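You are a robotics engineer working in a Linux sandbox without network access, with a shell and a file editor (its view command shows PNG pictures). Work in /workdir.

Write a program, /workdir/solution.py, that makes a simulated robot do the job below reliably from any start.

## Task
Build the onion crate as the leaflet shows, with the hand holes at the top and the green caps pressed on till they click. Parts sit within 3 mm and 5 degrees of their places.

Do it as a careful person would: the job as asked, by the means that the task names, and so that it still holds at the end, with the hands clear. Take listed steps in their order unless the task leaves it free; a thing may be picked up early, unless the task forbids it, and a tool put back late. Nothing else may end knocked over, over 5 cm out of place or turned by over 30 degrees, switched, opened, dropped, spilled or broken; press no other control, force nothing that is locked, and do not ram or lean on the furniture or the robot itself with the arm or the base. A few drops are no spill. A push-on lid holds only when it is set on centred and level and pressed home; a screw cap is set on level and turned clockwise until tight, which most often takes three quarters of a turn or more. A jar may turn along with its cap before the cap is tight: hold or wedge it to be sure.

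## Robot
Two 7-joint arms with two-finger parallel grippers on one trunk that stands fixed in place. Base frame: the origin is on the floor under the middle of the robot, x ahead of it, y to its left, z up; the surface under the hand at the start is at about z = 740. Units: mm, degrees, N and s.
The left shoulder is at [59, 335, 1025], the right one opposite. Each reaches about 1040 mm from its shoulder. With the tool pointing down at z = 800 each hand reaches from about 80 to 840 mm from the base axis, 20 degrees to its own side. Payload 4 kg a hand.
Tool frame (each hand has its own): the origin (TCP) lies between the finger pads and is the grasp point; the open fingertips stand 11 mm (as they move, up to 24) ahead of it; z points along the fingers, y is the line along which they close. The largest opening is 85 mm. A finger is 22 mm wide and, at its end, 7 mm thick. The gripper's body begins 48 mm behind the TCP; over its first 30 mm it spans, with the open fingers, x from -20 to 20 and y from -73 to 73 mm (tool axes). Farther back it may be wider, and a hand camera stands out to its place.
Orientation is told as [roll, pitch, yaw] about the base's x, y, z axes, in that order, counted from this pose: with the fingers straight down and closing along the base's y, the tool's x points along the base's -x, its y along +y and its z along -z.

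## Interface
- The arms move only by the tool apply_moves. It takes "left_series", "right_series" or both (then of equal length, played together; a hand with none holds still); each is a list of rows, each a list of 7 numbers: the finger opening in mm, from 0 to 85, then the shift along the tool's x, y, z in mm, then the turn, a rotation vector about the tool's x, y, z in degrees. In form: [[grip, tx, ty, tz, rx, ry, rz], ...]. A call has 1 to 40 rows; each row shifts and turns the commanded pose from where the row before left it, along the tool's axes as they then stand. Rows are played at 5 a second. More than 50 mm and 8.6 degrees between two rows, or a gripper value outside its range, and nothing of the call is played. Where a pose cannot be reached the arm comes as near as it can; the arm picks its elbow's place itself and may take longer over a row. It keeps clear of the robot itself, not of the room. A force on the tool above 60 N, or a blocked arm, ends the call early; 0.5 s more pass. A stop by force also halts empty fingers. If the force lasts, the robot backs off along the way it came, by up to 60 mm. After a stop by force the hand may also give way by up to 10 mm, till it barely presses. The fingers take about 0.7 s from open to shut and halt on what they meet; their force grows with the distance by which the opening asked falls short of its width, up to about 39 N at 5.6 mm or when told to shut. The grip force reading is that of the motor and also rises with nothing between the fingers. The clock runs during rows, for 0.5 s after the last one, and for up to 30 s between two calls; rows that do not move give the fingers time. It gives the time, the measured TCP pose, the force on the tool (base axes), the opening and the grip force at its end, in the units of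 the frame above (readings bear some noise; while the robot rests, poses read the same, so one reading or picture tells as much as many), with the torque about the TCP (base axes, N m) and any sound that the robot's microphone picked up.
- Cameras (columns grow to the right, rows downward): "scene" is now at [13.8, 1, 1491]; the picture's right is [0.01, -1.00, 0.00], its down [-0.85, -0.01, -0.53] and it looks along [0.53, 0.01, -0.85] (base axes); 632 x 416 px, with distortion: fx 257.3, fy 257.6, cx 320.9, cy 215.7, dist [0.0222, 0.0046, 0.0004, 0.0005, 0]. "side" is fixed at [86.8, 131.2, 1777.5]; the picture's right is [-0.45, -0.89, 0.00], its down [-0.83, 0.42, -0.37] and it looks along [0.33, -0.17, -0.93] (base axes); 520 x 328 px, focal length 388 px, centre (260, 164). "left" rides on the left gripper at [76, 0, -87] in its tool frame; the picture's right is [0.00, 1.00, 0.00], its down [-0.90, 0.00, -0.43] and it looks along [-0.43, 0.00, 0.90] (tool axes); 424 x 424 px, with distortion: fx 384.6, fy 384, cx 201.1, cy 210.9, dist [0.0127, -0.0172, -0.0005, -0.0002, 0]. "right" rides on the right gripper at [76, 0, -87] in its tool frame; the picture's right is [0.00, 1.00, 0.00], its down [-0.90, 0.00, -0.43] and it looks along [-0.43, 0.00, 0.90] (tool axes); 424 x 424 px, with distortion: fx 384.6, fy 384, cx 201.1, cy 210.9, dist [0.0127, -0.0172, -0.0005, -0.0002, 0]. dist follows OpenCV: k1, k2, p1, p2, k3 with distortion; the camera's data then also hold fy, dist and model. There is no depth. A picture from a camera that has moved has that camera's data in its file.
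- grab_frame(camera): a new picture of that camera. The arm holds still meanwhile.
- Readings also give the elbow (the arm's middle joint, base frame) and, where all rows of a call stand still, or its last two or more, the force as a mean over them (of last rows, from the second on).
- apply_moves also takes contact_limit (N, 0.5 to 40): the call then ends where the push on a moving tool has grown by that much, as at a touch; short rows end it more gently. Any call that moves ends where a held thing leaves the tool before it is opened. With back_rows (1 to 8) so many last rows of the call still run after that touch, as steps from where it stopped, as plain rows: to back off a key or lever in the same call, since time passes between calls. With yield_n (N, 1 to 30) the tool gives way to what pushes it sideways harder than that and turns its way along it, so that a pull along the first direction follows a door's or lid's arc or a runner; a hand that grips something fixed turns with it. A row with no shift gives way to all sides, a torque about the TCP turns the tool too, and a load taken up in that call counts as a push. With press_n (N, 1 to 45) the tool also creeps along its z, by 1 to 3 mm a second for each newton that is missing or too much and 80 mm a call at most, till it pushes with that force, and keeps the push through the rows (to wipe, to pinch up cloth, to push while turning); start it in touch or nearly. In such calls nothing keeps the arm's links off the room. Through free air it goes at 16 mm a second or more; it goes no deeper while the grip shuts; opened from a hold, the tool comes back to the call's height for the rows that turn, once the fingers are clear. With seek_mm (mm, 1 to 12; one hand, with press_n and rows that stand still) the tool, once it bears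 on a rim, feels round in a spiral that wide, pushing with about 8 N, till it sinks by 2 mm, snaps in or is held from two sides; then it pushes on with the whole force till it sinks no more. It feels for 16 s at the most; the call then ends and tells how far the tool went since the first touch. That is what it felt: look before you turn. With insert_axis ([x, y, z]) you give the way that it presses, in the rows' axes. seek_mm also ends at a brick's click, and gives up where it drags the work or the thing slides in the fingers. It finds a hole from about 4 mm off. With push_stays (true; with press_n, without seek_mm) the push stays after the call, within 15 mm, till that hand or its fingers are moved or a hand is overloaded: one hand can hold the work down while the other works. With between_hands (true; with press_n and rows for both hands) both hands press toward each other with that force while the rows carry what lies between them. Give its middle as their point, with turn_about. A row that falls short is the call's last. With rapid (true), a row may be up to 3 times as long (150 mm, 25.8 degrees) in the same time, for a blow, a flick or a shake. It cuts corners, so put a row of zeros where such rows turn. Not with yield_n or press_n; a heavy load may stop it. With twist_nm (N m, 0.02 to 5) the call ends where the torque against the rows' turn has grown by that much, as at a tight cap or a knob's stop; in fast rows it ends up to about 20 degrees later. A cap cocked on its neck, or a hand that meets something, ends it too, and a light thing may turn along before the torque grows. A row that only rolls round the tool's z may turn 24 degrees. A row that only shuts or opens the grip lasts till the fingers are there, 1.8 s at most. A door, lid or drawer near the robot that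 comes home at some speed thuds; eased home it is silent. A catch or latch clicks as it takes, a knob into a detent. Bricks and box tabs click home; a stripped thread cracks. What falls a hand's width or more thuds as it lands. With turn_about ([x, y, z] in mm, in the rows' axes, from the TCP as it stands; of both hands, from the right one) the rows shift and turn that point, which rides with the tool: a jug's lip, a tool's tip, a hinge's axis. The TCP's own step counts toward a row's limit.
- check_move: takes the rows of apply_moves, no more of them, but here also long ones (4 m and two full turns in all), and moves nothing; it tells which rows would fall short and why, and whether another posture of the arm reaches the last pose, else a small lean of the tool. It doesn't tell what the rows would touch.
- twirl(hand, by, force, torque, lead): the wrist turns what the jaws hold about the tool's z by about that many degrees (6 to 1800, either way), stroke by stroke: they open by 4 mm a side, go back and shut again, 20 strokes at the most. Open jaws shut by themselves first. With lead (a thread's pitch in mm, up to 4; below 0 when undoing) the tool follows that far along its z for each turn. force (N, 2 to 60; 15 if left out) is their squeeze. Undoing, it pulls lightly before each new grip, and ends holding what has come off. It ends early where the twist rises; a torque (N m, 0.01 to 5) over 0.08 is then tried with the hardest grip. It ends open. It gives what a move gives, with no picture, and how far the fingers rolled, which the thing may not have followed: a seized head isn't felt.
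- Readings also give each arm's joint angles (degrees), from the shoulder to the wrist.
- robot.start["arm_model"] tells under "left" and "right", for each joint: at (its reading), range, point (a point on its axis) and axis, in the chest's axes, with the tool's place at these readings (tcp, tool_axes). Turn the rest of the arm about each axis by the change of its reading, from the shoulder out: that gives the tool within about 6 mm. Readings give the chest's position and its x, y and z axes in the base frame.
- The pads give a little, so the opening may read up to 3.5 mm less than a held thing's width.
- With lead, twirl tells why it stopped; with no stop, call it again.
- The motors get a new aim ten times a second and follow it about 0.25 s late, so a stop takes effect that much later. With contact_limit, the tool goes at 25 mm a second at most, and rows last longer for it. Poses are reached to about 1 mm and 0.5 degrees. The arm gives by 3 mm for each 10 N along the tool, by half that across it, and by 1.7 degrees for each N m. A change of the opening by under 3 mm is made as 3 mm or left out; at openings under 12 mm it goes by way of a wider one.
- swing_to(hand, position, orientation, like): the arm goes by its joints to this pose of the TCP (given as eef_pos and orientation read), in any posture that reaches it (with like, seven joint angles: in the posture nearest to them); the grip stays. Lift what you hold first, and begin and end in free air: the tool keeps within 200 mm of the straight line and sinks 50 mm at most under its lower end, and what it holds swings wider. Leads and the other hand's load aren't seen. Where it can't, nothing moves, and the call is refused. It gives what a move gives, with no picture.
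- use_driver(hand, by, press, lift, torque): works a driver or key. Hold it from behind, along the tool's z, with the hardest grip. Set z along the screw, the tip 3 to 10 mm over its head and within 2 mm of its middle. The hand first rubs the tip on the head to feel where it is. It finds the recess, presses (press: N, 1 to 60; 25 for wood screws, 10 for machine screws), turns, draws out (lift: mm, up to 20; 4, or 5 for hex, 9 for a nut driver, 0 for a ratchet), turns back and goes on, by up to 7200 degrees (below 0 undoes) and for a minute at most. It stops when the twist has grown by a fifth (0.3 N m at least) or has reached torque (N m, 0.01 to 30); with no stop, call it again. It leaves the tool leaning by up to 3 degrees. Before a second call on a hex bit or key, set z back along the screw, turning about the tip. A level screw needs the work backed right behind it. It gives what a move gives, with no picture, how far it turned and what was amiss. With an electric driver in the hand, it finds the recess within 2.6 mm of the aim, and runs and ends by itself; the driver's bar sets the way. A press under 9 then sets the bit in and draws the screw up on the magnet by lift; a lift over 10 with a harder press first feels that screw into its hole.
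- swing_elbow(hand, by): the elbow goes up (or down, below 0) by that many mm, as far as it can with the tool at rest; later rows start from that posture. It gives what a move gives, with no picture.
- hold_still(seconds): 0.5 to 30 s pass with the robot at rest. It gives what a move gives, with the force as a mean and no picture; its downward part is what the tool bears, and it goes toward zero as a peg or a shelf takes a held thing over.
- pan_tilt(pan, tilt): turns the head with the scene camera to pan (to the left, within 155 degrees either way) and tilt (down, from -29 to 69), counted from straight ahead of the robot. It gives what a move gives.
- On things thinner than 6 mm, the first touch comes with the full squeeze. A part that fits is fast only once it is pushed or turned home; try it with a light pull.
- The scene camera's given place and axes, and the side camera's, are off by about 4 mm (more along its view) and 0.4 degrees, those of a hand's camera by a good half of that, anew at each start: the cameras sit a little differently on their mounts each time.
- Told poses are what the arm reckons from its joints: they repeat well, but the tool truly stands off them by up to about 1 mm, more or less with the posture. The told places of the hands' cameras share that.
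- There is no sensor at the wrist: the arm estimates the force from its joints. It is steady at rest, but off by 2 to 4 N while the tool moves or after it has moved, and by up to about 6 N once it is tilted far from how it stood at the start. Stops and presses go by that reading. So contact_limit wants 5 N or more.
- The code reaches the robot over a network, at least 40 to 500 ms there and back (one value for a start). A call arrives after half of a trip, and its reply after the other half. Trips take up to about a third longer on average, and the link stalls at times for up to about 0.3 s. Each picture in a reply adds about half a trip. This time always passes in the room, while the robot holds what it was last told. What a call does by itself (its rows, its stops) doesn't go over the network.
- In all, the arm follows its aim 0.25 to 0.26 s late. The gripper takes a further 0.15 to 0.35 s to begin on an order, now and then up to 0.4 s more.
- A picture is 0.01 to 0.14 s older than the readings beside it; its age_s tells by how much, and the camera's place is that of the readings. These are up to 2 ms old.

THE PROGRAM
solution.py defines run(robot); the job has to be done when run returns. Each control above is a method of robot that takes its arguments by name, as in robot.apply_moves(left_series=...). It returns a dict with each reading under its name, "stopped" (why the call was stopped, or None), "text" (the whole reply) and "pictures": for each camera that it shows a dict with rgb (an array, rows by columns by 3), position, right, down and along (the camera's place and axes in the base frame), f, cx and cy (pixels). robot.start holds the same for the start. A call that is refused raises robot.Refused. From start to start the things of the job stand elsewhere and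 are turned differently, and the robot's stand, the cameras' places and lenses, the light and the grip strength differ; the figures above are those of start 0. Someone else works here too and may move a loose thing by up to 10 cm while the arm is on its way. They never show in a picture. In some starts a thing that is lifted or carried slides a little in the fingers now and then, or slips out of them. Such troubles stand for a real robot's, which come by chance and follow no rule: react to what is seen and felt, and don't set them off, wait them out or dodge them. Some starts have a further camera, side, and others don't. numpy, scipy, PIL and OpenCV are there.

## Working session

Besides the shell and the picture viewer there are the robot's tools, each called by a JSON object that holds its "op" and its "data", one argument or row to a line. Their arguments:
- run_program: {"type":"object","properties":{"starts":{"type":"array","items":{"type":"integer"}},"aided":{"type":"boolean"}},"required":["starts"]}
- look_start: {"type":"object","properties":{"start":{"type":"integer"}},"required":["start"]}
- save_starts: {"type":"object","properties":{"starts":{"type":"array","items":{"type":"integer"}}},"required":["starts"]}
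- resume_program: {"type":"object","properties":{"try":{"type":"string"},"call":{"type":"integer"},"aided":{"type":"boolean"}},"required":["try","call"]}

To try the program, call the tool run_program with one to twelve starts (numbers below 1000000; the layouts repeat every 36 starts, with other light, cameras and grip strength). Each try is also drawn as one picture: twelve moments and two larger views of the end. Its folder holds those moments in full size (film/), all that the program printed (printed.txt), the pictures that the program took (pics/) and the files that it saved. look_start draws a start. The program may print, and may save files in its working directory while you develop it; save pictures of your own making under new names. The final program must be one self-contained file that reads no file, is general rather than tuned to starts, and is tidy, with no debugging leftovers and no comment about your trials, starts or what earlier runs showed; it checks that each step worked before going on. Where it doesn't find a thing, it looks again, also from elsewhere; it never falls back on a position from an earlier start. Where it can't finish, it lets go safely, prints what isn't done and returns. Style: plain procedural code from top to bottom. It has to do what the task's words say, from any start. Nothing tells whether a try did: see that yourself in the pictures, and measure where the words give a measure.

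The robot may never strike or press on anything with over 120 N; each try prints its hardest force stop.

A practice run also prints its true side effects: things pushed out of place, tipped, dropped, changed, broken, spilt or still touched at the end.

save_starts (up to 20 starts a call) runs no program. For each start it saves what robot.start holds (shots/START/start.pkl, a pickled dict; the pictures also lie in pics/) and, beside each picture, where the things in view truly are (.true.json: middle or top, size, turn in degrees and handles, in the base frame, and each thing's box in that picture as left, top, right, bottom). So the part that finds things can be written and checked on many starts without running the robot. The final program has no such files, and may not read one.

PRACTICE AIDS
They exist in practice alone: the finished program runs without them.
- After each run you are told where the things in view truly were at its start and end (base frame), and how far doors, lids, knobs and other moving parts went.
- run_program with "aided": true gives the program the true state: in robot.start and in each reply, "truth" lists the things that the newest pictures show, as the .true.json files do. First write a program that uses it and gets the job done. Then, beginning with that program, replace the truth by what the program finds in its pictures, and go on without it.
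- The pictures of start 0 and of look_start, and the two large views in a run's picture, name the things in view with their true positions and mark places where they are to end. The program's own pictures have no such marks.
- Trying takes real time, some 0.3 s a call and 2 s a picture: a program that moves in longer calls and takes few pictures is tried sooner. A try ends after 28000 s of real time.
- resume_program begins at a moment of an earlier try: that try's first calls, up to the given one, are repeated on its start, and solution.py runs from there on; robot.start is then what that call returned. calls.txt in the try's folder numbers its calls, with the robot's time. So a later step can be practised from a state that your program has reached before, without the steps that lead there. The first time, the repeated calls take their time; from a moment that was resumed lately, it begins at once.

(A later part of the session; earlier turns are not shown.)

```bash
cd /workdir; cat src/g_put.py src/h_more.py
```

```text
# ---------------------------------------------------------------- putting a part in

def crate_body(across=3.0, turn=1.0):
    return body(crate_parts(), job["board"]["pose"], (across, across, 0, 0, 0, turn))


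def watcher_body(view):
    return body([view], None, (0.7, 0.7, 0.7, 0.1, 0.1, 0.1))


def seated(seat):
    return job["board"]["pose"] @ seat


def watch(hand, slot, others, aside=0):
    """Bring the idle hand's camera to where it sees a part go in, across the crate's corner."""
    board = job["board"]["pose"]
    target = apply(seated(slot["seats"][0]), SHAPES[slot["kind"]]["middle"]) + UP * slot["entry"] * 0.7

    def misfit(sight):
        x, y, z = sight @ board[:3, :3]
        wanted = {"end board": 30, "slat": 60, "rail": 60}.get(slot["kind"], 45) + aside
        across, down = np.degrees(np.arctan2(abs(y), abs(x))), np.degrees(np.arcsin(-z))
        return ((across - wanted) / 40) ** 2 + ((down - 28) / 25) ** 2 + max(SIDE[hand] * sight[1] + 0.3, 0)

    job[hand]["grip"] = 85
    return go_to_view(hand, target, 340, misfit, others)


def look_at_crate(hand):
    """Pictures from both hands, with the crate placed anew in them; none if it is no longer there."""
    views = [look(hand), look(OTHER[hand])]
    if job[hand]["holds"] is not None:
        job[hand]["holds"]["pose"] = views[0]["tool"] @ job[hand]["in hand"]
    crate = crate_body()
    fit(views, [crate, watcher_body(views[1])], reaches=(7, 5, 3.5, 2.5))
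    log("  crate", crate["step"][[0, 1, 5]], share_found(crate_parts()), int(job["board"]["shown"]), step_of(inv(views[1]["told"] @ job[OTHER[hand]]["correction"]) @ views[1]["pose"])[:3])  #DEV
    if share_found(crate_parts()) > 0.6:
        return views
    keep("nocrate", views)  #DEV
    move_body(crate, np.zeros(6))
    return []


def locate_held(hand, views):
    """Measure how the part sits in the fingers; it may have slid or turned there."""
    part, tool = job[hand]["holds"], views[0]["tool"]
    y, up = tool[:3, 1], between_fingers(tool[:3, 1])
    about = from_axes(apply(tool, (0, 0, 5)), [np.cross(y, up), y, up])
    round_part = part["kind"] == "cap"
    spread = (1.5, 0.6, 1.5, 0.05, 0.05, 0.05) if round_part else (1.5, 0.6, 1.5, 0.5, 1.5, 0.5)
    before = part["pose"]  #DEV
    locate(views, [part], about, spread, (5, 0, 8, 0, 0, 0) if round_part else (10, 0, 30, 0, 14, 0))
    fit(views, [crate_body(1, 0.3), watcher_body(views[1]), body([part], about, spread)], reaches=(2.5, 2.5))
    job[hand]["in hand"] = inv(tool) @ part["pose"]
    log("  held", step_of(inv(about) @ part["pose"] @ inv(before) @ about), "f", part["found"], int(part["shown"]), truth_near(part["kind"], middle_of(part)))  #DEV
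    keep("held_" + part["kind"], views)  #DEV


def offsets(part, pose):
    """How far the part stands sideways, and how high, at its worst, from where it would be at that pose."""
    form = SHAPES[part["kind"]]
    points = np.array([(0, 0, 0), form["middle"]]) if part["kind"] == "cap" else box_corners(form["bounds"])
    off = apply(part["pose"], points) - apply(pose, points)
    return norm(off[:, :2], axis=1).max(), off[:, 2].max()


def line_up(hand, slot, seat):
    """Bring the held part just over its seat, correcting by the pictures till it is true."""
    part, gain = job[hand]["holds"], 1.0
    for attempt in range(6):
        views = look_at_crate(hand)
        if not views:
            return False
        locate_held(hand, views)
        wanted = shifted(seated(seat), UP * (slot["entry"] + 4))
        aside, above = offsets(part, wanted)
        log("  off", step_of(inv(wanted) @ part["pose"]), aside)  #DEV
        if above < 8 and aside < 0.55 + 0.2 * attempt:
            return True
        if clearance(seated(seat) @ inv(job[hand]["in hand"]), opening(hand), others_than(part)) <= 0:
            return False
        gain = 0.65 if aside < 2 and above < 8 else 1.0
        aim = steer(hand, views[0]["tool"], wanted @ inv(job[hand]["in hand"]), gain)
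        high = shifted(aim, UP * max(job[hand]["aim"][2, 3] - aim[2, 3], 6))
        move(hand, [high], stride=20)
        move(hand, [aim], stride=20, rest=2, contact_limit=12)
    return False


def feel_in(hand, depth):
    """Feel round for the opening that the part has just missed, and push it in."""
    way = (-UP @ job[hand]["aim"][:3, :3]).tolist()
    still = [[0.0] * 7] * 5
    job["now"] = job["robot"].apply_moves(**{hand + "_series": still}, press_n=12, seek_mm=3, insert_axis=way)
    job["heard"] += str(job["now"].get("heard", ""))
    log("  feel", job["now"]["text"][-400:])  #DEV
    job[hand]["aim"] = measured(hand)


def push_in(hand, slot, seat, feel):
    """Lower the lined-up part into its seat. Returns whether it went in."""
    part = job[hand]["holds"]
    short = offsets(part, seated(seat))[1]
    short -= push_down(hand, short + 3, 8)
    log("down short", short)  #DEV
    if short < 4:
        return True
    if short < slot["entry"] - 3:
        push_down(hand, short + 8, 18)
    elif feel:
        feel_in(hand, short)
    views = look_at_crate(hand)
    if views:
        locate_held(hand, views)
    aside, above = offsets(part, seated(seat))
    log("then", aside, above)  #DEV
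    return bool(views) and aside < 4 and above < 4


def press(hand, force):
    """Push down firmly, then ease off."""
    aim = job[hand]["aim"]
    went = push_down(hand, 0.8 * force, force)
    move(hand, [shifted(aim, UP * (1.5 - went))], stride=5)


def has_clicked():
    return "snap" in job["heard"] or "click" in job["heard"]


def choose_seat(hand, slots):
    """The best of these slots, and its seat, for the held part as it now sits in the fingers."""
    part, choices = job[hand]["holds"], []
    for slot in slots:
        for seat in slot["seats"]:
            put = seated(seat) @ inv(job[hand]["in hand"])
            strain = reach_strain(hand, put, underside(hand))
            if strain < 1 and put[2, 2] < -0.3 and clearance(put, opening(hand), others_than(part)) > 0:
                choices.append((strain - put[2, 2], slot, seat))
    if not choices:
        raise Setback(f"the {part['kind']} cannot be put in as it sits in the fingers")
    return min(choices, key=lambda choice: choice[0])[1:]


def put_in(hand, slots, slot, seat):
    """Put the held part into a slot, or into another of these if that no longer suits. Returns the slot."""
    part = job[hand]["holds"]
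    job["heard"] = ""
    for attempt in range(5):
        if attempt:
            rise(hand)
            if share_found(crate_parts()) <= 0.6:
                park(hand)
                find_crate(OTHER[hand])
            slot, seat = choose_seat(hand, slots)
            put = seated(seat) @ inv(job[hand]["in hand"])
            park(hand)
            watch(OTHER[hand], slot, [put, raised(put, underside(hand))], 25 * (-1) ** attempt)
        above = raised(seated(seat) @ inv(job[hand]["in hand"]), underside(hand))
        if travel(hand, above, rest=2) and line_up(hand, slot, seat) and push_in(hand, slot, seat, attempt > 0):
            for force in (28, 38) if part["kind"] == "cap" else (14,):
                if not has_clicked() or part["kind"] != "cap":
                    press(hand, force)
            let_go(hand)
            confirm_seated(hand, part, seat)
            return slot
    raise Setback(f"the {part['kind']} would not go in")


def confirm_seated(hand, part, seat):
    """See that a part that was let go sits home, and press it down if it stands proud."""
    is_cap = part["kind"] == "cap"
    for attempt in range(3):
        part["pose"] = seated(seat)
        views = look_at_crate(hand)
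        if not views:
            break
        part["pose"] = seated(seat)
        found = locate(views, [part], part["pose"], (1, 1, 2) + (0.05 if is_cap else 0.7,) * 3, (2, 2, 14, 0, 0, 0), 0.75)
        aside, above = offsets(part, seated(seat))
        log("placed", step_of(inv(seated(seat)) @ part["pose"]), found, aside, above, job["heard"], truth_near(part["kind"], middle_of(part)))  #DEV
        keep("placed_" + part["kind"], views)  #DEV
        if found < (0.35 if is_cap else 0.5) or aside > 6:
            break
        if has_clicked() if is_cap else above < 2.2:
            part.update(placed=True, pose=seated(seat))
            return
        tap_down(hand, part, 40 if is_cap else 22)
    lose(part)
    raise Setback(f"the {part['kind']} is not in its seat")


def tap_down(hand, part, force):
    """Press on a part's top with the shut fingertips."""
    form = SHAPES[part["kind"]]
    top = apply(part["pose"], (0, 0, form["bounds"][:, 5].max()))
    poses = [tool_pose(top, yaw, (0, lean)) @ frame(-Z * fingertip(0)) for yaw in range(0, 360, 30) for lean in (0, -15, 15)]
    poses = [pose for pose in poses if clearance(pose, 0, others_than(part)) > 0]
    for pose in sorted(poses, key=lambda pose: posture(hand, pose)["strain"] + 10 * pose[2, 2])[:3]:
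        job[hand]["grip"] = 0
        if travel(hand, shifted(pose, UP * 15), rest=3):
            move(hand, [steer(hand, look(hand)["tool"], shifted(pose, UP * 10))], rest=2)
            push_down(hand, 40, 7)
            press(hand, force)
            job[hand]["gap"] = 0
            return let_go(hand)


# ---------------------------------------------------------------- turning a cap the right way up

def free_spots(hand):
    """Level places on the hand's mat where a cap can be set down, the roomiest and handiest first."""
    xs = (-95, -55, 46, 112) if hand == "right" else (0, 60, 120, 180)
    spots = apply(job[hand + " mat"]["pose"], [(x, y, 0) for x in xs for y in range(-100, 101, 50)])
    near = np.vstack([apply(thing["pose"], SHAPES[thing["kind"]]["wire"]) for thing in crate_parts()])

    def cost(spot):
        crowded = sum(norm(middle_of(cap) - spot) < 55 for cap in loose("cap"))
        handy = abs(norm((spot - job[hand]["shoulder"])[:2]) - 440)
        return 500 * crowded + handy + max(170 - norm((near - spot)[:, :2], axis=1).min(), 0)

    flat = [spot for spot in spots if not is_inside(new_part("cap", frame(spot + UP)), [job[hand + " mat"]], -8)]
    return sorted(flat, key=cost)


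def cap_goals(hand, tilts):
    """Goals for setting a cap down at one of these tilts, given as (cost, tilt)."""
    spots = free_spots(hand)[:3]

    def goals(part, grasp):
        spin = level(0, 0, 0, np.degrees(np.arctan2(grasp[0, 1], grasp[1, 1] + 1e-6)))
        for (cost, tilt), sign in itertools.product(tilts, (1, -1)):
            turned = frame(turn=(0, sign * tilt, 0)) @ spin @ frame(-SHAPES["cap"]["middle"])
            lean = angle_between((turned @ grasp)[:3, 2], -UP)
            height = max(13, 2 - apply(turned @ grasp, box_corners(hand_boxes(24))[:8])[:, 2].min())
            for spot, yaw in itertools.product(spots, range(0, 360, 30)) if lean < 62 and height < 19 else ():
                goal = level(*(spot + UP * height), yaw) @ turned
                inwards = 1 - SIDE[hand] * unit(goal[:2, 2])[1] if tilt > 90 else 0
                yield cost + (lean / 30) ** 2 + 6 * inwards + (height - 13) / 5, goal

    return goals


def turn_cap(cap):
    """Turn a fallen cap upright, or else to where that can be done next time."""
    for tilts in ([(0, 0), (0.5, 10), (1.5, 20)], [(0, 106)]):
        for hand in ("right", "left"):
            for way in ways_to_carry(hand, [cap], cap_goals(hand, tilts)):
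                log("turn", hand, way["cost"], way["room"], "leans", yaw_and_lean(way["pick"])[1], yaw_and_lean(way["goal"] @ way["grasp"])[1], "to", way["goal"][:3, 3], way["goal"][:3, 2])  #DEV
                park(OTHER[hand])
                if hover_over(hand, way) and can_carry(hand, way):
                    take(hand, way)
                    travel(hand, shifted(way["goal"] @ way["grasp"], UP * 8))
                    push_down(hand, 10, 6)
                    let_go(hand)
                    cap.update(pose=way["goal"], seen=False)
                    return True
    return False


# ---------------------------------------------------------------- keeping the crate within reach

def overreach(board):
    """By how much the crate's seats lie farther out than the hands work well."""
    corners = apply(board, [(x, y, 0) for x, y in CORNERS]) - job["right"]["shoulder"]
    sides = apply(board, [(0, 65, 0), (0, -65, 0)]) - job["left"]["shoulder"]
    return max(norm(corners[:, :2], axis=1).max() - 745, norm(sides[:, :2], axis=1).max() - 650)


def nearer_place():
    """The smallest shift of the board, clear of everything else, that brings it within reach."""
    board = job["board"]["pose"]
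    mats = [job["left mat"], job["right mat"]]
    front = max(apply(mat["pose"], SHAPES[mat["kind"]]["wire"])[:, 0].min() for mat in mats)
    others = [thing for thing in job["things"] if all(thing is not part for part in crate_parts())]
    wire = np.vstack([apply(thing["pose"], SHAPES[thing["kind"]]["wire"]) for thing in others])
    wire = wire[wire[:, 2] < TABLE + 30] * (1, 1, 0) + UP * (board[2, 3] - 1)

    def room(shift):
        return distance_to_boxes(apply(inv(shifted(board, shift)), wire), SHAPES["board"]["boxes"])

    least = min(room(np.zeros(3)) - 1, 12)
    shifts = [np.array([x, y, 0.0]) for x in range(-220, 1, 10) for y in range(-100, 101, 10)]
    for shift in sorted(shifts, key=lambda s: 10 * max(overreach(shifted(board, s)), 0) + norm(s)):
        on_table = apply(shifted(board, shift), SHAPES["board"]["wire"])[:, 0].min() > front
        if on_table and all(room(shift * t) > least for t in (1, 0.75, 0.5, 0.25)):
            return shift
    return np.zeros(3)


def draw_crate_nearer():
    """Slide the crate nearer by a post or an end board that already stands in it."""
    shift = nearer_place()
    log("draw", overreach(job["board"]["pose"]), shift, overreach(shifted(job["board"]["pose"], shift)))  #DEV
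    handles = [part for part in crate_parts() if part["kind"] in ("post", "end board")]
    for way in ways_to_carry("right", handles if norm(shift) > 15 else [],
                             lambda part, grasp: [(0, shifted(part["pose"], shift))], 3):
        park("left")
        if hover_over("right", way) and can_reach("right", [way["pick"], shifted(way["pick"], shift)]):
            pose = way["part"]["pose"]
            grip_part("right", way)
            way["part"]["pose"], before = pose, measured("right")
            move_by("right", shift - UP, stride=6)
            log("drawn", job["now"]["right_ft_force"], job["now"]["right_ft_torque"])  #DEV
            for part in crate_parts():
                part["pose"] = shifted(part["pose"], (measured("right") - before)[:3, 3] * (1, 1, 0))
            let_go("right")
            park("right")
            find_crate("left")
            return


def find_crate(hand):
    """Place the crate exactly from above; if it isn't there, search for it from farther up."""
    job[hand]["grip"] = 85
    for distance, span, turn in ((360, 24, 5), (480, 130, 45), (360, 24, 5), (520, 200, 90), (360, 24, 5)):
        go_to_view(hand, middle_of(job["board"]), distance, lambda sight: (1 + sight[2]) * 6)
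        view = look(hand)
        crate = crate_body(200, 90)
        search([view], crate, (span, span, 0, 0, 0, turn), 5.0)
        search([view], crate, (8, 8, 0, 0, 0, 2), 3.0)
        fit([view], [crate], reaches=(7, 5, 3.5, 2.5))
        log("board", crate["step"], share_found(crate_parts()), job["board"]["shown"], step_of(job["board"]["pose"]))  #DEV
        keep("board", [view])  #DEV
        if share_found(crate_parts()) < 0.7:
            move_body(crate, np.zeros(6))
        elif span < 50:
            return
    raise Setback("the crate was not found")
```

```bash
cd /workdir; cat src/i_lost.py src/z_run.py src/dev.py; ls tools runs; nproc
```

```text
# ---------------------------------------------------------------- finding what is lost

def lose(part):
    """A loose part is no longer where it was thought to be."""
    if not part.get("placed"):
        forget(part)
        if part["kind"] != "cap":
            job["lost"].append(part)


def unexplained(view):
    """Edge maps of the edges of wood in a picture that don't belong to any known part."""
    edges = visible_edges(view, view["parts"])
    column, row = np.round(edges["pixels"]).astype(int).T
    known = np.zeros(edge_maps(view).shape, np.float32)
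    for slant in (-1, 0, 1):
        known[(sector_of(*edges["tangent"].T) + slant) % 8, row, column] = 1
    known = np.array([cv2.dilate(layer, np.ones((5, 5))) for layer in known])
    return edge_maps(view) * (1 - known) * cv2.dilate(np.float32(colour_maps(view)["wood"]), np.ones((5, 5)))


def line_frames(starts, ends):
    """Frames at the middles of lines, with their x axes along them."""
    poses = np.tile(np.eye(4), (len(starts), 1, 1))
    along = unit(ends - starts)
    across = unit(np.cross(along, (0.31, 0.57, 0.76)))
    poses[:, :3] = np.stack([along, across, np.cross(along, across), (starts + ends) / 2], 2)
    return poses


def strange_lines(views, maps):
    """The straight unexplained edges in space, as their two ends, the clearest first."""
    heights = np.arange(TABLE, TABLE + 160, 2.0)
    steps = np.linspace(-0.5, 0.5, 20)
    lines = []
    for view, own in zip(views, maps):
        channels = [np.uint8(np.clip(view["image"][..., k] * 255, 0, 255)) for k in (0, 2)]
        segments = np.vstack([cv2.createLineSegmentDetector().detect(channel)[0].reshape(-1, 2, 2) for channel in channels])
        runs = segments[:, 1] - segments[:, 0]
        column, row = np.moveaxis(np.round(segments.mean(1)[:, None] + 0.9 * steps[:, None] * runs[:, None]).astype(int), 2, 0)
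        strength = own[sector_of(*runs.T)[:, None], row.clip(0, own.shape[1] - 1), column.clip(0, own.shape[2] - 1)].mean(1)
        for a, b in segments[np.argsort(-norm(runs, axis=1) * (strength - 0.15))[:14]]:
            starts, ends = np.array([at_height(view, pixel, heights[:, None]) for pixel in (a, b)])
            starts, ends = np.repeat(starts, len(heights), 0), np.tile(ends, (len(heights), 1))
            poses = line_frames(starts, ends)
            poses[:, :3, 0] = ends - starts
            score = sum(support(other, layers, poses, np.outer(steps, X), np.tile(X, (20, 1)), np.full(20, 0.05))
                        for other, layers in zip(views, maps))
            best = score.argmax()
            lines.append((score[best] ** 2 * norm(b - a), starts[best], ends[best]))
    distinct = []
    for _, start, end in sorted(lines, key=lambda line: -line[0]):
        if all(norm(np.cross([start - a, end - a], unit(b - a)), axis=1).max() > 3 for a, b in distinct):
            distinct.append((start, end))
    return distinct[:10]


def poses_along(views, maps, kind, start, end):
    """For each long edge of a part laid along a line, its best pose, as (score, pose)."""
    form = SHAPES[kind]
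    points, directions, _ = (column[::len(column) // 90 + 1] for column in form["edges"])
    line = line_frames(start[None], end[None])[0]
    for a, b in form["long edges"] + [edge[::-1] for edge in form["long edges"]]:
        own = inv(line_frames(a[None], b[None])[0])
        play = abs(norm(b - a) - norm(end - start)) / 2 + 4
        width = norm(apply(own, form["outline"])[:, 1:], axis=1).max()
        grid = np.array([(slide, 0, 0, turn, 0, 0) for slide in np.arange(-play, play + 2, 4.0)
                         for turn in np.arange(0, 360, 230 / width)])
        poses = line @ frames(grid) @ own
        poses = poses[(poses[:, 2] @ np.c_[form["outline"], np.ones(8)].T).min(1) > TABLE - 8]
        if len(poses):
            score = sum(support(view, layers, poses, points, directions, np.ones(len(points))) for view, layers in zip(views, maps))
            yield score.max(), poses[score.argmax()]


def evidence(views, maps, part):
    """By how much more of a part's edges the pictures show than they lack, counting no known edge."""
    total = 0
    for view, layers in zip(views, maps):
        edges = visible_edges(view, [part])
        offset, sure = match_edges(view, edges, 2.5)
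        hit = (np.abs(offset) < 1) & (sure > 0.1)
        column, row = np.round(edges["pixels"]).astype(int).T
        total += edges["weight"] @ np.where(hit, np.minimum(layers[sector_of(*edges["tangent"].T), row, column] / 0.2, 1), -0.7)
    return total


def find_stray(views, kind):
    """A part of this kind that the pictures show and that isn't known yet, however it lies; or None."""
    maps = [widened(unexplained(view), 3.5) for view in views]
    guesses = [guess for line in strange_lines(views, maps) for guess in poses_along(views, maps, kind, *line)]
    outline, tried, results = SHAPES[kind]["outline"], [], []
    for _, pose in sorted(guesses, key=lambda guess: -guess[0]):
        if len(tried) < 30 and all(norm(apply(pose - other, outline), axis=1).max() > 4 for other in tried):
            tried.append(pose)
            part = new_part(kind, pose)
            seen = [dict(view, parts=view["parts"] + [part]) for view in views]
            fit(seen, [body([part], pose @ frame(SHAPES[kind]["middle"]), (4, 4, 4, 4, 4, 4))], reaches=(4, 3, 2.5))
            if not is_inside(part, views[0]["parts"]):
                results.append((evidence(seen, maps, part), part))
    for score, part in sorted(results, key=lambda result: -result[0])[:6]:  #DEV
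        log("   stray", kind, score, part["found"], int(part["shown"]), middle_of(part), part["pose"][:3, 0], part["pose"][:3, 2])  #DEV
    score, part = max(results, key=lambda result: result[0], default=(0, None))
    return part if score > 40 else None
# ---------------------------------------------------------------- the job

def leaflet_steps():
    """The leaflet's steps in order. Each has slots: a kind of part, the poses on the board in which
    it sits right, and how far above them it enters."""
    def slot(kind, x, y, z, yaws, entry):
        return {"kind": kind, "seats": [level(x, y, z, yaw) for yaw in yaws], "entry": entry}

    steps = [[slot("post", x, y, 0, [180 + 90 * k], TENON) for k, (x, y) in enumerate(CORNERS)],
             [slot("end board", x, 0, 0, (90, 270), POST_HEIGHT) for x in (105, -105)]]
    steps += [[slot("slat", 0, y, z, (0, 180), POST_HEIGHT - z) for y in (65, -65)] for z in (0, 34, 68)]
    steps.append([slot("rail", 0, y, POST_HEIGHT, (0, 180), PIN_HEIGHT) for y in (65, -65)])
    steps.append([slot("cap", x, y, POST_HEIGHT + 10, range(0, 360, 30), PIN_HEIGHT - 10) for x, y in CORNERS])
    return steps


def ready_caps():
    """Find a cap, turn it upright if it has fallen over, and return it."""
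    for attempt in range(8):
        if not loose("cap"):
            park("left"), park("right")
            note_caps(look("scene"))
        if not loose("cap"):
            break
        cap = min(loose("cap"), key=lambda cap: (not cap.get("seen"), cap["pose"][2, 2] < 0.9, middle_of(cap)[1]))
        if not cap.get("seen") and not inspect_cap("right", cap):
            continue
        if cap["pose"][2, 2] > 0.9:
            return [cap]
        if not turn_cap(cap):
            break
    return []


def add_part(slots):
    """Fill one of these slots, the nearest if that can be done. Returns the slot."""
    kind = slots[0]["kind"]
    if len(crate_parts()) > 1 and overreach(job["board"]["pose"]) > 25:
        draw_crate_nearer()
    parts = ready_caps() if kind == "cap" else loose(kind)
    for hand in (USUAL_HAND[kind], OTHER[USUAL_HAND[kind]]):
        for slot in sorted(slots, key=lambda slot: norm(seated(slot["seats"][0])[:3, 3] - job[hand]["shoulder"])):
            for way in ways_to_carry(hand, parts, lambda part, grasp: [(0, seated(seat)) for seat in slot["seats"]]):
                log("WAY", hand, kind, way["cost"], "room", way["room"], "grasp", way["grasp"][:3, 3], yaw_and_lean(way["grasp"])[1], "rolls", int(posture(hand, way["pick"])["roll"]), int(posture(hand, way["goal"] @ way["grasp"])["roll"]))  #DEV
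                put = way["goal"] @ way["grasp"]
                path = [put] + thinned(over_the_top(hand, way["pick"], put, way["points"]))
                if hover_over(hand, way) and watch(OTHER[hand], slot, path) and can_carry(hand, way):
                    seat = inv(job["board"]["pose"]) @ way["goal"]
                    take(hand, way)
                    return put_in(hand, slots, slot, seat)
    raise Setback(f"no {kind} could be taken")


def regroup():
    """After a setback: empty the hands, clear the view, and find the crate and what is lost."""
    for hand in OTHER:
        if job[hand]["holds"] is not None:
            put_back(hand)
        rise(hand)
    for hand in OTHER:
        park(hand)
    find_crate("left")
    find_lost()


def persist(action, *arguments):
    """Do a step, starting afresh after each setback. Returns its result, or None after too many."""
    for attempt in range(6):
        try:
            if attempt:
                regroup()
            return action(*arguments)
        except (Setback, job["robot"].Refused) as setback:
            print("Setback:", setback)
            log("SETBACK", setback)  #DEV
    return None


def run(robot):
    wake_up(robot)
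    survey()
    calibrate("right")
    park("right")
    calibrate("left")
    find_crate("left")
    for slots in leaflet_steps():
        while slots:
            filled = persist(add_part, slots)
            if filled is None:
                print("failed", slots[0]["kind"])
                return
            slots = [slot for slot in slots if slot is not filled]
    park("left"), park("right")
    print("done")




# ---- development hooks
import pickle, time
np.set_printoptions(precision=2, suppress=True, linewidth=200)
LOG = open("log.txt", "w")
KEPT = [0]
def log(*a):
    print("%6.1f" % job["now"]["time_s"], *[round(float(x), 2) if isinstance(x, (float, np.floating)) else x for x in a], file=LOG, flush=True)
def keep(name, views):
    KEPT[0] += 1
    slim = lambda p: {k: v for k, v in p.items() if k in ("kind", "pose", "found", "shown", "placed")}
    out = []
    for v in views:
        d = {k: x for k, x in v.items() if k not in ("image", "parts", "edge maps", "colours")}
        d["png"] = cv2.imencode(".png", np.round(v["image"] * 255).astype(np.uint8))[1]
        d["parts"] = [slim(p) for p in v["parts"]]
        out.append(d)
    pickle.dump(out, open("k%03d_%s.pkl" % (KEPT[0], name.replace(" ", "_")), "wb"))

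def note_reply(hand):
    r = job["now"]
    for key in set(r) - set(job["robot"].start):
        if not any(w in key for w in ("mean force", "joints allow", "stopped in row", "truth")): log("   NEW", key, str(r[key])[:150])
    if r["stopped"] and "as much as was asked" not in r["stopped"]: log("   STOP", r["stopped"][:200])
def truth_near(kind, point, reply=None):
    name = {"post": "corner post", "rail": "top rail", "cap": "ball cap", "board": "bottom board"}.get(kind, kind)
    t = [x for x in job.get("truth", []) if x["name"] == name]
    if not t: return None
    t = min(t, key=lambda x: norm(np.array(x["centre"]) - point))
    return np.array(t["centre"]) - point, t["yaw"], t["tilt"]
_run = run
def run(robot):
    try:
        _run(robot)
    except SystemExit:
        print("stopped for a lost part")
runs:
003_start0
004_start0
005_start0
006_start0
007_start0
008_start1
008_start11
008_start2
008_start3
008_start7
008_start8
009_start0
009_start19
010_start0
011_start25
011_start7
012_start0
012_start6
012_start7
013_start0
014_start0
014_start1
014_start10
014_start2
014_start3
014_start4
014_start5
014_start7
014_start8
014_start9
015_start0
016_start0
017_start0

tools:
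base.py
build.sh
cal.py
capcrops.py
grid.py
mont.py
off.py
plan.py
show.py
sub.py
summ.py
t_cap.py
t_crate.py
t_held.py
t_stray.py
t_turn.py
t_watch.py
vis.py
2
```

View /workdir/start0/pics/000_scene.png

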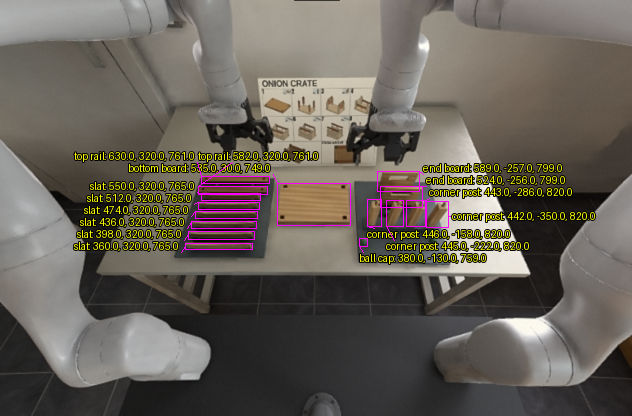

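```bash
cd /workdir; cat tools/plan.py tools/t_turn.py tools/off.py tools/t_stray.py; ls runs/014_start0 | head -30; ls shots | head -50
```

```text
exec(open('/workdir/tools/off.py').read())
import time
def setup(s):
    P=true_parts(s); job.clear(); job.update(things=P,board=P[0],lost=[]); job['left mat'],job['right mat']=P[1],P[2]
    for h in OTHER: job[h]={'shoulder':np.array([59,335*SIDE[h],1025.]),'holds':None}
    return P
if __name__=='__main__':
  for s in [int(a) for a in sys.argv[1:]] or range(36):
    P=setup(s); o=''; t=time.time()
    for step in leaflet_steps()[:-1]:
        hand=USUAL_HAND[step[0]['kind']]
        for slot in sorted(step,key=lambda slot: norm(seated(slot["seats"][0])[:3, 3] - job[hand]["shoulder"])):
            parts=loose(slot['kind'])
            W=ways_to_carry(hand,parts,lambda p,g:[(0,seated(q)) for q in slot['seats']])
            if W: w=W[0]; o+=' %3.0f/%.1f/%d'%(yaw_and_lean(w['grasp'])[1][1],w['cost'],w['room'][1])
            else: w={'part':parts[0],'goal':seated(slot['seats'][0])}; o+='  XXXXXX'
            w['part'].update(pose=w['goal'],placed=True)
        o+=' |'
    print('%2d'%s,P[0]['pose'][:2,3].astype(int),o,'%.0fs'%(time.time()-t),flush=True)
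__name__='x'
exec(open('/workdir/tools/plan.py').read())
rng=np.random.default_rng(int(sys.argv[1]))
def built(s):
    P=setup(s); del P[3:]
    if overreach(job['board']['pose'])>25: job['board']['pose']=shifted(job['board']['pose'],nearer_place())
    for step in leaflet_steps()[:-1]:
        for slot in step: P.append(dict(new_part(slot['kind'],seated(slot['seats'][0])),placed=True))
    return P
for n in range(int(sys.argv[2])):
    s=rng.integers(36); P=built(s)
    while True:
        p=np.array([rng.uniform(280,680),rng.uniform(-450,350),0]); 
        on=[m for m in P[1:3] if distance_to_boxes(apply(inv(m['pose']),[p+UP*MAT]),SHAPES[m['kind']]['boxes'][:1])<0.1]
        p[2]=(MAT if on else TABLE)+11.8; tilt=rng.choice([84,106,112,135,180]); a=rng.uniform(0,360)
        cap=new_part('cap',cap_pose(p,(level(0,0,0,a)@frame(turn=(0,tilt,0)))[:3,2]))
        q=apply(inv(P[0]['pose']),p)
        if not(abs(q[0])<134 and abs(q[1])<94) and not is_inside(dict(cap,pose=shifted(cap['pose'],UP)),P[1:3],0): break
    P.append(cap); o=f'{s} {p} gap {max(abs(q[0])-122,abs(q[1])-82):.0f} tilt {tilt} az {a:.0f}:'; t=time.time()
    for k in range(4):
        W=None
        for tilts in ([(0, 0), (0.5, 10), (1.5, 20)], [(0, 106)]):
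            for hand in ('right','left'):
                W=W or [dict(w,hand=hand,tilts=tilts) for w in ways_to_carry(hand,[cap],cap_goals(hand,tilts),1)]
        if not W: o+=' NONE'; break
        w=W[0]; o+=' %s %d>%d c%.1f t%d h%.0f;'%(w['hand'][0],angle_between(w['pick'][:3,2],-UP),angle_between((w['goal']@w['grasp'])[:3,2],-UP),w['cost'],angle_between(w['goal'][:3,2],UP),apply(w['goal'],(0,0,11.5))[2]-MAT)
        if len(w['tilts'])==3: break
        m=apply(w['goal'],(0,0,11.5))+rng.normal(0,5,3); m[2]=MAT+11.8
        az=np.degrees(np.arctan2(w['goal'][1,2],w['goal'][0,2]))+rng.normal(0,10)
        cap['pose']=cap_pose(m,(level(0,0,0,az)@frame(turn=(0,rng.uniform(104,113),0)))[:3,2])
    print(o,'%.0fs'%(time.time()-t),flush=True)
# offline helpers
import sys,glob,pickle,json,numpy as np,cv2
np.set_printoptions(precision=2,suppress=True,linewidth=170)
exec(''.join(open(f).read() for f in sorted(glob.glob('/workdir/src/[a-z]_*.py'))))
def truth(s):
    th={}
    for f in glob.glob(f'/workdir/shots/{s}/pics/*.true.json'):
        for t in json.load(open(f))['things']: th[(t['name'],tuple(t['centre']))]=t
    return list(th.values())
def true_parts(s):
    T=truth(s); g=lambda n:[t for t in T if t['name']==n]
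    b=g('bottom board')[0]; board=new_part('board',level(*b['centre'][:2],758,b['yaw']))
    sl=sorted(g('slat')+g('top rail'),key=lambda t:t['centre'][0]); d=np.subtract(sl[-1]['centre'],sl[0]['centre'])
    lm=new_part('left mat',level(*sl[0]['centre'][:2],748,np.degrees(np.arctan2(d[1],d[0]))))
    po=sorted(g('corner post'),key=lambda t:t['centre'][1]); d=np.subtract(po[-1]['centre'],po[0]['centre'])
    rm=new_part('right mat',level(*np.mean([t['centre'] for t in po],0)[:2],748,np.degrees(np.arctan2(d[1],d[0]))-90))
    P=[board,lm,rm]
    for m in (lm,rm): P+=[new_part(k,m['pose']@q) for k,q in LAID_OUT[m['kind']]]
    return P
def overlay(view,parts,sc=2,rot=None):
    im=cv2.resize((view['image'][:,:,::-1]**0.85*255).astype(np.uint8),None,fx=sc,fy=sc,interpolation=cv2.INTER_CUBIC)
    if parts:
        e=visible_edges(view,parts); off,sure=match_edges(view,e,2.5)
        for p,o,s,w in zip(e['pixels'],off,sure,e['weight']):
            if not w: continue
            c=(0,255,0) if s>0.1 and abs(o)<1 else (0,0,255)
            cv2.circle(im,tuple(np.round((p*sc+(sc-1)/2)*16).astype(int)),12,c,-1,cv2.LINE_AA,4)
    if rot is None: rot=view['camera'] in('left','right')
    return np.ascontiguousarray(im[::-1,::-1]) if rot else im
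def sheet(ims,cols,f='/workdir/view/a.png'):
    H=max(i.shape[0] for i in ims);W=max(i.shape[1] for i in ims)
    ims=[cv2.copyMakeBorder(i,0,H-i.shape[0],0,W-i.shape[1],0) for i in ims]
    while len(ims)%cols: ims.append(np.zeros_like(ims[0]))
    cv2.imwrite(f,np.vstack([np.hstack(ims[i:i+cols]) for i in range(0,len(ims),cols)]))
HE0={'right':frame([-1.63,1.02,.49],[-.15,.08,.05]),'left':frame([.12,-2.19,4.88],[-.06,.06,.06])}
def oldview(f,cam,parts,gap=85):
    p=pickle.load(open(f,'rb')); v=make_view(cam,p,HE0.get(cam,np.eye(4)),parts,[])
    if cam in HE0: v['hands']=[(v['told']@inv(CAMERA_ON_TOOL),hand_boxes(gap)[:10])]
    return v
def log(*a): print(*a)
def keep(*a): pass
def kept(f):
    vs=pickle.load(open(glob.glob(f)[0],'rb'))
    for v in vs: v['image']=cv2.imdecode(v['png'],-1).astype(np.float32)/255; v['parts']=vs[0]['parts']
    for v in vs:
        if 'lens' not in v:
            K=v['lens']=np.array([[v['focal'][0],0,v['centre'][0]],[0,v['focal'][1],v['centre'][1]],[0,0,1.]])
            v['image']=cv2.remap(v['image'],*cv2.initUndistortRectifyMap(K,v['dist'],None,K,v['image'].shape[1::-1],cv2.CV_32FC1),cv2.INTER_CUBIC,borderMode=cv2.BORDER_REPLICATE)
    return vs
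exec(open('/workdir/tools/off.py').read())
import time
ims=[]
for f in sys.argv[1:]:
    vs=[v for v in kept(f) if v['camera']!='scene']; P=vs[0]['parts']; kind=f.split('lost_')[1][:-4].replace('_',' ')
    known=[p for p in P if p['kind'] not in('leaflet','cap','left mat','right mat')]
    for v in vs:
        mid=frame(apply(P[0]['pose'],UP*50)); w=body([v],mid,(1.5,1.5,0.7,0.15,0.15,0.2))
        move_body(w,-best_step([v],known,mid,(7,7,0,0,0,0),2)); fit([v],[w],known,reaches=(3,2.5))
    t=time.time(); p=find_stray(vs,kind); print(f,time.time()-t)
    for v in vs:
        u=unexplained(v).max(0); ims.append(cv2.cvtColor(np.uint8(u[::-1,::-1].clip(0,1)*255),cv2.COLOR_GRAY2BGR))
    if p: P.append(p)
    ims+=[overlay(v,[p] if p else [],1) for v in vs]
sheet(ims,2*len(vs))
calls.txt
film
film.png
k001_cal_right.pkl
k002_cal_left.pkl
k003_board.pkl
k004_take_post.pkl
k005_held_post.pkl
k006_held_post.pkl
k007_held_post.pkl
k008_placed_post.pkl
k009_take_post.pkl
k010_held_post.pkl
k011_held_post.pkl
k012_held_post.pkl
k013_placed_post.pkl
k014_take_post.pkl
k015_held_post.pkl
k016_held_post.pkl
k017_held_post.pkl
k018_placed_post.pkl
k019_take_post.pkl
k020_held_post.pkl
k021_held_post.pkl
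k022_held_post.pkl
k023_placed_post.pkl
k024_take_end_board.pkl
k025_held_end_board.pkl
k026_held_end_board.pkl
k027_held_end_board.pkl
0
1
10
11
12
13
14
15
16
17
18
19
2
20
21
22
23
24
25
26
27
28
29
3
30
31
32
33
34
35
4
5
6
7
8
9
```

```bash
cd /workdir; cat tools/t_crate.py; cat tools/sub.py; sed -n 1,75p runs/014_start0/log.txt | cut -c1-200
```

```text
exec(open('/workdir/tools/off.py').read())
import time
rng=np.random.default_rng(0)
def old(views,P,about):
    c=body(P,about,(3,3,0,0,0,1)); w=body([views[1]],None,(0.7,0.7,0.7,0.1,0.1,0.1)); fit(views,[c,w],reaches=(7,5,3.5,2.5))
def new(views,P,about):
    c=body(P,about,(3,3,0,0,0,1)); mid=about@frame(UP*50); w=body([views[1]],mid,(1.5,1.5,0.7,0.15,0.15,0.2))
    search(views[:1],c,(5,5,0,0,0,1),2)
    move_body(w,-best_step(views[1:],P,mid,(7,7,0,0,0,0),2))
    fit(views,[c,w],reaches=(3,2.5,2.5))
T={}; R=[]
for s in (0,2,3,4,5,7,8,9,10):
    cal={}
    for h in OTHER:
        v=kept(f'runs/014_start{s}/k*cal_{h}.pkl')[0]; cal[h]=inv(v['told'])@v['pose']
    fs=sorted(glob.glob(f'runs/014_start{s}/k*held*.pkl'))
    for f in (fs if s==7 else fs[::5]):
        vs=kept(f); P=[p for p in vs[0]['parts'] if p['kind']=='board' or p.get('placed')]
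        start=[p['pose'] for p in P]; w0=vs[1]['pose']; b0=P[0]['pose']
        kick=b0@frame((*rng.normal(0,1.5,2),0),(0,0,rng.normal(0,0.3)))@inv(b0); out=[]
        for fn in (old,new):
            for p,q in zip(P,start): p['pose']=kick@q
            vs[1]['pose']=vs[1]['told']@cal[vs[1]['camera']]
            t=time.time(); fn(vs,P,P[0]['pose']); T.setdefault(fn.__name__,[]).append(time.time()-t)
            out+=[share_found(P), norm((P[0]['pose']-b0)[:3,3]), norm(apply(vs[1]['pose']@inv(w0),b0[:3,3])-P[0]['pose'][:3,3])]
        R.append(out)
        if abs(out[0]-out[3])>0.03 or max(out[1:3]+out[4:])>0.8: print(f[9:],np.array(out))
print({k:np.mean(v) for k,v in T.items()},len(R),np.mean(R,0))
def sub(p, pairs):
    p='/workdir/src/'+p; s=open(p).read()
    for a,b in pairs:
        if isinstance(a,tuple):
            i=s.index(a[0]); j=s.index(a[1],i) if a[1] else len(s); s=s[:i]+b+s[j:]
        else:
            assert a in s,(p,a); s=s.replace(a,b)
    open(p,'w').write(s)
   3.7    home left [-47.4, 12.1, -22.6, 87.5, 4.6, 81.2, 114.6]
   7.5    home right [-30.3, 10.7, -1.0, 88.2, 0.2, 81.0, 119.3]
   8.8 board [531.11  35.86 758.     0.     0.   -89.61] 0.92
   8.8 left mat [361.63 323.63 748.     0.     0.     0.43] 0.87
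   8.8 right mat [ 442.6 -248.4  748.     0.     0.    -1.6] 0.82
  13.2 right 120 [0.2, 14.4, -20.4, 98.6, 5.5, 68.1, 127.7] [ 0.04 -0.19  0.32 -0.3   0.21  0.1 ] [ 2.49 -2.99  0.   -0.    0.    0.32] [0.95 0.96 0.97 0.98 0.97 0.98]
  16.8 right 85 [10.2, 24.3, -13.7, 83.7, 6.1, 72.7, 90.8] [-1.78 -0.19  0.7  -0.41  0.19  0.2 ] [ 2.12 -5.    0.    0.   -0.    0.24] [0.94 0.91 0.87 0.97 0.95 0.95]
  21.2 right 20 [19.9, 19.5, -2.6, 90.1, 0.9, 70.5, 32.4] [-1.84 -0.28  0.7  -0.43  0.18  0.12] [ 2.04 -5.1   0.    0.   -0.    0.26] [0.93 0.94 0.87 0.84 0.95 0.91]
  26.6 right -50 [13.7, 18.3, 19.3, 92.7, -6.4, 70.2, -33.2] [-1.6  -0.51  0.59 -0.46  0.12  0.18] [ 1.91 -5.06  0.   -0.   -0.    0.16] [0.91 0.93 0.83 0.83 0.94 0.88]
  31.9 right -125 [25.0, 22.6, 34.9, 89.1, -13.4, 72.4, -98.1] [-1.63 -0.57  0.52 -0.48  0.11  0.17] [ 1.88 -5.05  0.   -0.   -0.    0.15] [0.91 0.93 0.82 0.84 0.94 0.88]
  31.9 right [-1.33  0.12  0.98 -0.32  0.06  0.15] [0.19 0.2  0.12 0.04 0.04 0.03] [0.91 0.94 0.85 0.86 0.95 0.88]
  44.6 left 120 [-21.9, 21.2, -37.4, 102.9, 14.6, 60.8, 119.0] [ 0.05 -1.24  5.41 -0.26  0.15  0.06] [-0.8  -3.42  0.   -0.    0.   -0.45] [0.99 1.   0.99 0.98 0.98 0.97 1.   0.99]
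  48.3 left 85 [-16.4, 17.4, -30.0, 106.1, 10.1, 59.1, 87.2] [-0.75 -3.61  4.54 -0.34  0.13  0.08] [-1.87 -5.45  0.   -0.   -0.   -0.49] [0.97 0.98 0.98 0.97 0.97 0.97 0.98 0.99]
  52.9 left 20 [-7.6, 32.4, -8.9, 79.2, 5.0, 68.9, 28.0] [ 0.31 -2.79  5.03 -0.2  -0.05 -0.24] [-1.81 -4.85  0.   -0.    0.   -0.21] [0.97 0.99 0.97 0.98 0.98 0.96 0.98 1.  ]
  58.0 left -50 [6.0, 32.0, 6.5, 79.3, -3.8, 68.9, -34.1] [ 0.9  -2.81  5.06 -0.18 -0.13  0.05] [-2.09 -4.8   0.   -0.    0.   -0.49] [0.94 0.99 0.98 0.97 0.98 0.94 0.98 1.  ]
  63.5 left -125 [16.6, 14.0, 25.9, 109.2, -7.2, 58.5, -102.6] [ 0.48 -2.82  4.96 -0.19 -0.03  0.01] [-2.13 -4.93  0.   -0.    0.   -0.42] [0.95 0.99 0.98 0.97 0.98 0.94 0.98 1.  ]
  63.5 left [ 0.48 -2.46  4.99 -0.12 -0.03 -0.01] [0.13 0.14 0.09 0.02 0.03 0.02] [0.96 0.89 0.97 0.98 0.98 0.95 0.98 1.  ]
  71.3 board [ 6.93  3.62 -0.   -0.   -0.   -0.33] 1.0 367.38 [534.78  28.96 758.    -0.    -0.   -89.94]
  71.3 WAY right post 0.0 room (32.9, 0) grasp [ 0.  0. 86.] [ 0.   -0.01] rolls -133 -47
  91.0 take post [ 0.15 -0.33  0.   -0.03  0.01  0.21] found 0.88 198 lag [-0.7  -1.18  0.34] (array([-0.61, -0.23, -0.  ]), -91.0, 0)
  97.9 gripped True 23.9 [-0.3, 0.5, 3.6]
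 103.7   crate [-0.67  0.8  -0.14] 0.97 393 [ 0.81  0.04 -0.23]
 103.7   held [ 0.1   0.38  0.58 -0.12 -0.53 -0.11] f 0.91 351 (array([-1.15,  0.16, -1.18]), 0.0, 0)
 103.7   off [  0.22  -0.93 158.18  -0.02   0.47  -0.3 ] 1.56
 115.7   crate [-0.46  0.37  0.05] 0.96 347 [ 1.1   0.04 -0.05]
 115.7   held [ 0.29 -0.09 -0.2   0.12  0.26 -0.55] f 0.9 288 (array([-1.45,  0.18, -0.5 ]), 0.0, 1)
 115.7   off [-1.21 -0.46 -0.5  -0.12 -0.31 -0.38] 1.91
 121.7   crate [-0.13 -0.16 -0.03] 0.97 345 [ 1.03 -0.02 -0.13]
 121.7   held [ 0.25  0.01  0.05 -0.04  0.19 -0.22] f 0.89 306 (array([-0.58,  0.01, -1.09]), 0.0, 0)
 121.7   off [-0.13 -0.44  0.09 -0.07 -0.01 -0.57] 0.61
 127.3   push 22.81 8 - [  0.6   0.6 -19.2] [-1.7, -0.6, 9.1]
 127.3 down short 0.61
 129.2   push 11.2 14 stopped [0.2 0.2 0.1] [0.0, 0.2, 2.9]
 135.3   crate [ 0.44 -0.27  0.02] 0.96 346 [ 0.91  0.04 -0.15]
 135.3 placed [-0.13  0.19  0.4  -0.1   0.01  0.04] 0.94 0.43 0.42  (array([-0.38, -0.18, -0.7 ]), 0.0, 0)
 135.3 WAY right post 0.0 room (32.8, 0) grasp [ 0. -0. 86.] [-0.  0.] rolls 70 -125
 144.3 take post [-0.04 -0.29 -0.   -0.03 -0.06 -0.22] found 0.88 129 lag [ 0.39  0.01 -2.85] (array([ 0.13, -0.56, -0.  ]), -91.0, 0)
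 151.0 gripped True 23.9 [-1.1, -0.3, 4.3]
 159.1   crate [-0.44  0.05 -0.09] 0.91 427 [ 1.14 -0.35  0.01]
 159.1   held [-0.61  0.07  0.1  -0.4  -0.31 -0.15] f 0.92 326 (array([-1.09, -0.43, -0.14]), 90.0, 0)
 159.1   off [ -0.57  -2.04 160.14  -0.26  -0.07  -0.4 ] 2.24
 170.3   crate [ 0.52 -0.31  0.1 ] 0.88 365 [ 0.65 -0.14  0.11]
 170.3   held [ 0.03  0.    0.06  0.09  0.11 -0.11] f 0.86 277 (array([-1.02,  0.3 , -0.49]), 90.0, 0)
 170.3   off [-0.02 -0.99  0.49 -0.15  0.05 -0.05] 1.04
 175.6   crate [-0.25 -0.28  0.01] 0.9 370 [ 0.68 -0.31 -0.08]
 175.6   held [-0.   -0.    0.    0.01 -0.01  0.  ] f 0.86 280 (array([-0.17,  0.05, -0.09]), 90.0, 0)
 175.6   off [ 0.06  0.02  0.09  0.23 -0.03 -0.04] 0.49
 180.5   push 22.85 8 - [ -0.1  -0.1 -19.5] [-2.1, 0.5, 9.9]
 180.5 down short 0.35
 182.7   push 11.2 14 stopped [0.2 0.3 0.1] [-1.3, 1.5, 4.8]
 185.3    resync right [ 0.55 -1.83 -5.01 -0.14  0.05  0.19]
 190.4   crate [ 0.11 -0.03  0.05] 0.92 513 [ 0.76 -0.16  0.09]
 190.4 placed [ 0.25  0.42 -0.06  0.06 -0.11  0.02] 0.84 0.52 -0.03  (array([-0.66, -0.  , -0.24]), 90.0, 0)
 190.4 WAY right post 0.11 room (28.2, 0) grasp [ 0.7  -0.   85.94] [ 0.   10.01] rolls 71 37
 198.1    resync left [-2.5  3.2  3.7  0.3  0.5 -0.4]
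 200.4    home left [-47.1, 12.3, -22.5, 87.3, 4.8, 81.5, 114.5]
 215.0 take post [-0.16  0.21  0.    0.01 -0.03 -0.58] found 0.95 117 lag [ 0.86  0.31 -0.11] (array([-0.45, -0.55, -0.  ]), -91.0, 0)
 221.9 gripped True 23.9 [-3.0, 0.6, 2.6]
 226.9   crate [-0.13 -0.63 -0.21] 0.91 371 [0.52 0.33 0.01]
 226.9   held [-0.84  0.07  0.63 -0.05 -0.33 -0.1 ] f 0.93 200 (array([-0.72, -1.22, -0.51]), -90.0, 0)
 226.9   off [ -0.11   0.55 158.51   0.01  -0.53  -0.17] 1.39
 238.6   crate [-0.16  0.53  0.02] 0.91 428 [0.9  0.28 0.12]
 238.6   held [ 0.04  0.03 -0.    0.08 -0.    0.38] f 0.82 203 (array([-0.37, -1.  ,  0.2 ]), -90.0, 0)
 238.6   off [-0.19  0.7  -0.2   0.11 -0.04  0.22] 0.79
 244.6   crate [-0.03 -0.03  0.04] 0.9 428 [0.9  0.26 0.11]
 244.6   held [-0.01  0.01  0.02 -0.   -0.02  0.12] f 0.85 208 (array([-0.38, -1.09,  0.08]), -90.0, 0)
 244.6   off [-0.25  0.75 -0.08  0.11 -0.06  0.31] 0.87
 250.1   push 22.66 8 - [  0.   -0.1 -19.7] [-1.7, -0.9, 8.5]
 250.1 down short -0.04
 252.4   push 11.2 14 stopped [-0.4  0.7  0. ] [-1.6, 0.2, 4.0]
 258.5   crate [-0.03 -0.25 -0.06] 0.9 523 [ 0.71  0.25 -0.  ]
 258.5 placed [-0.22  0.05  0.1  -0.08 -0.08 -0.1 ] 0.89 0.48 0.14  (array([-0.72, -0.18, -0.4 ]), -90.0, 0)
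 258.5 WAY right post 0.89 room (26.3, 0) grasp [ 1.37  0.   85.76] [ 0.   20.02] rolls 101 -64
 268.1 take post [-0.45 -0.04  0.   -0.   -0.   -0.4 ] found 0.9 103 lag [ 3.41 -0.42 -1.47] (array([-0.58, -0.82, -0.  ]), -91.0, 0)
 275.0 gripped True 23.9 [-2.1, 0.4, 1.0]
```

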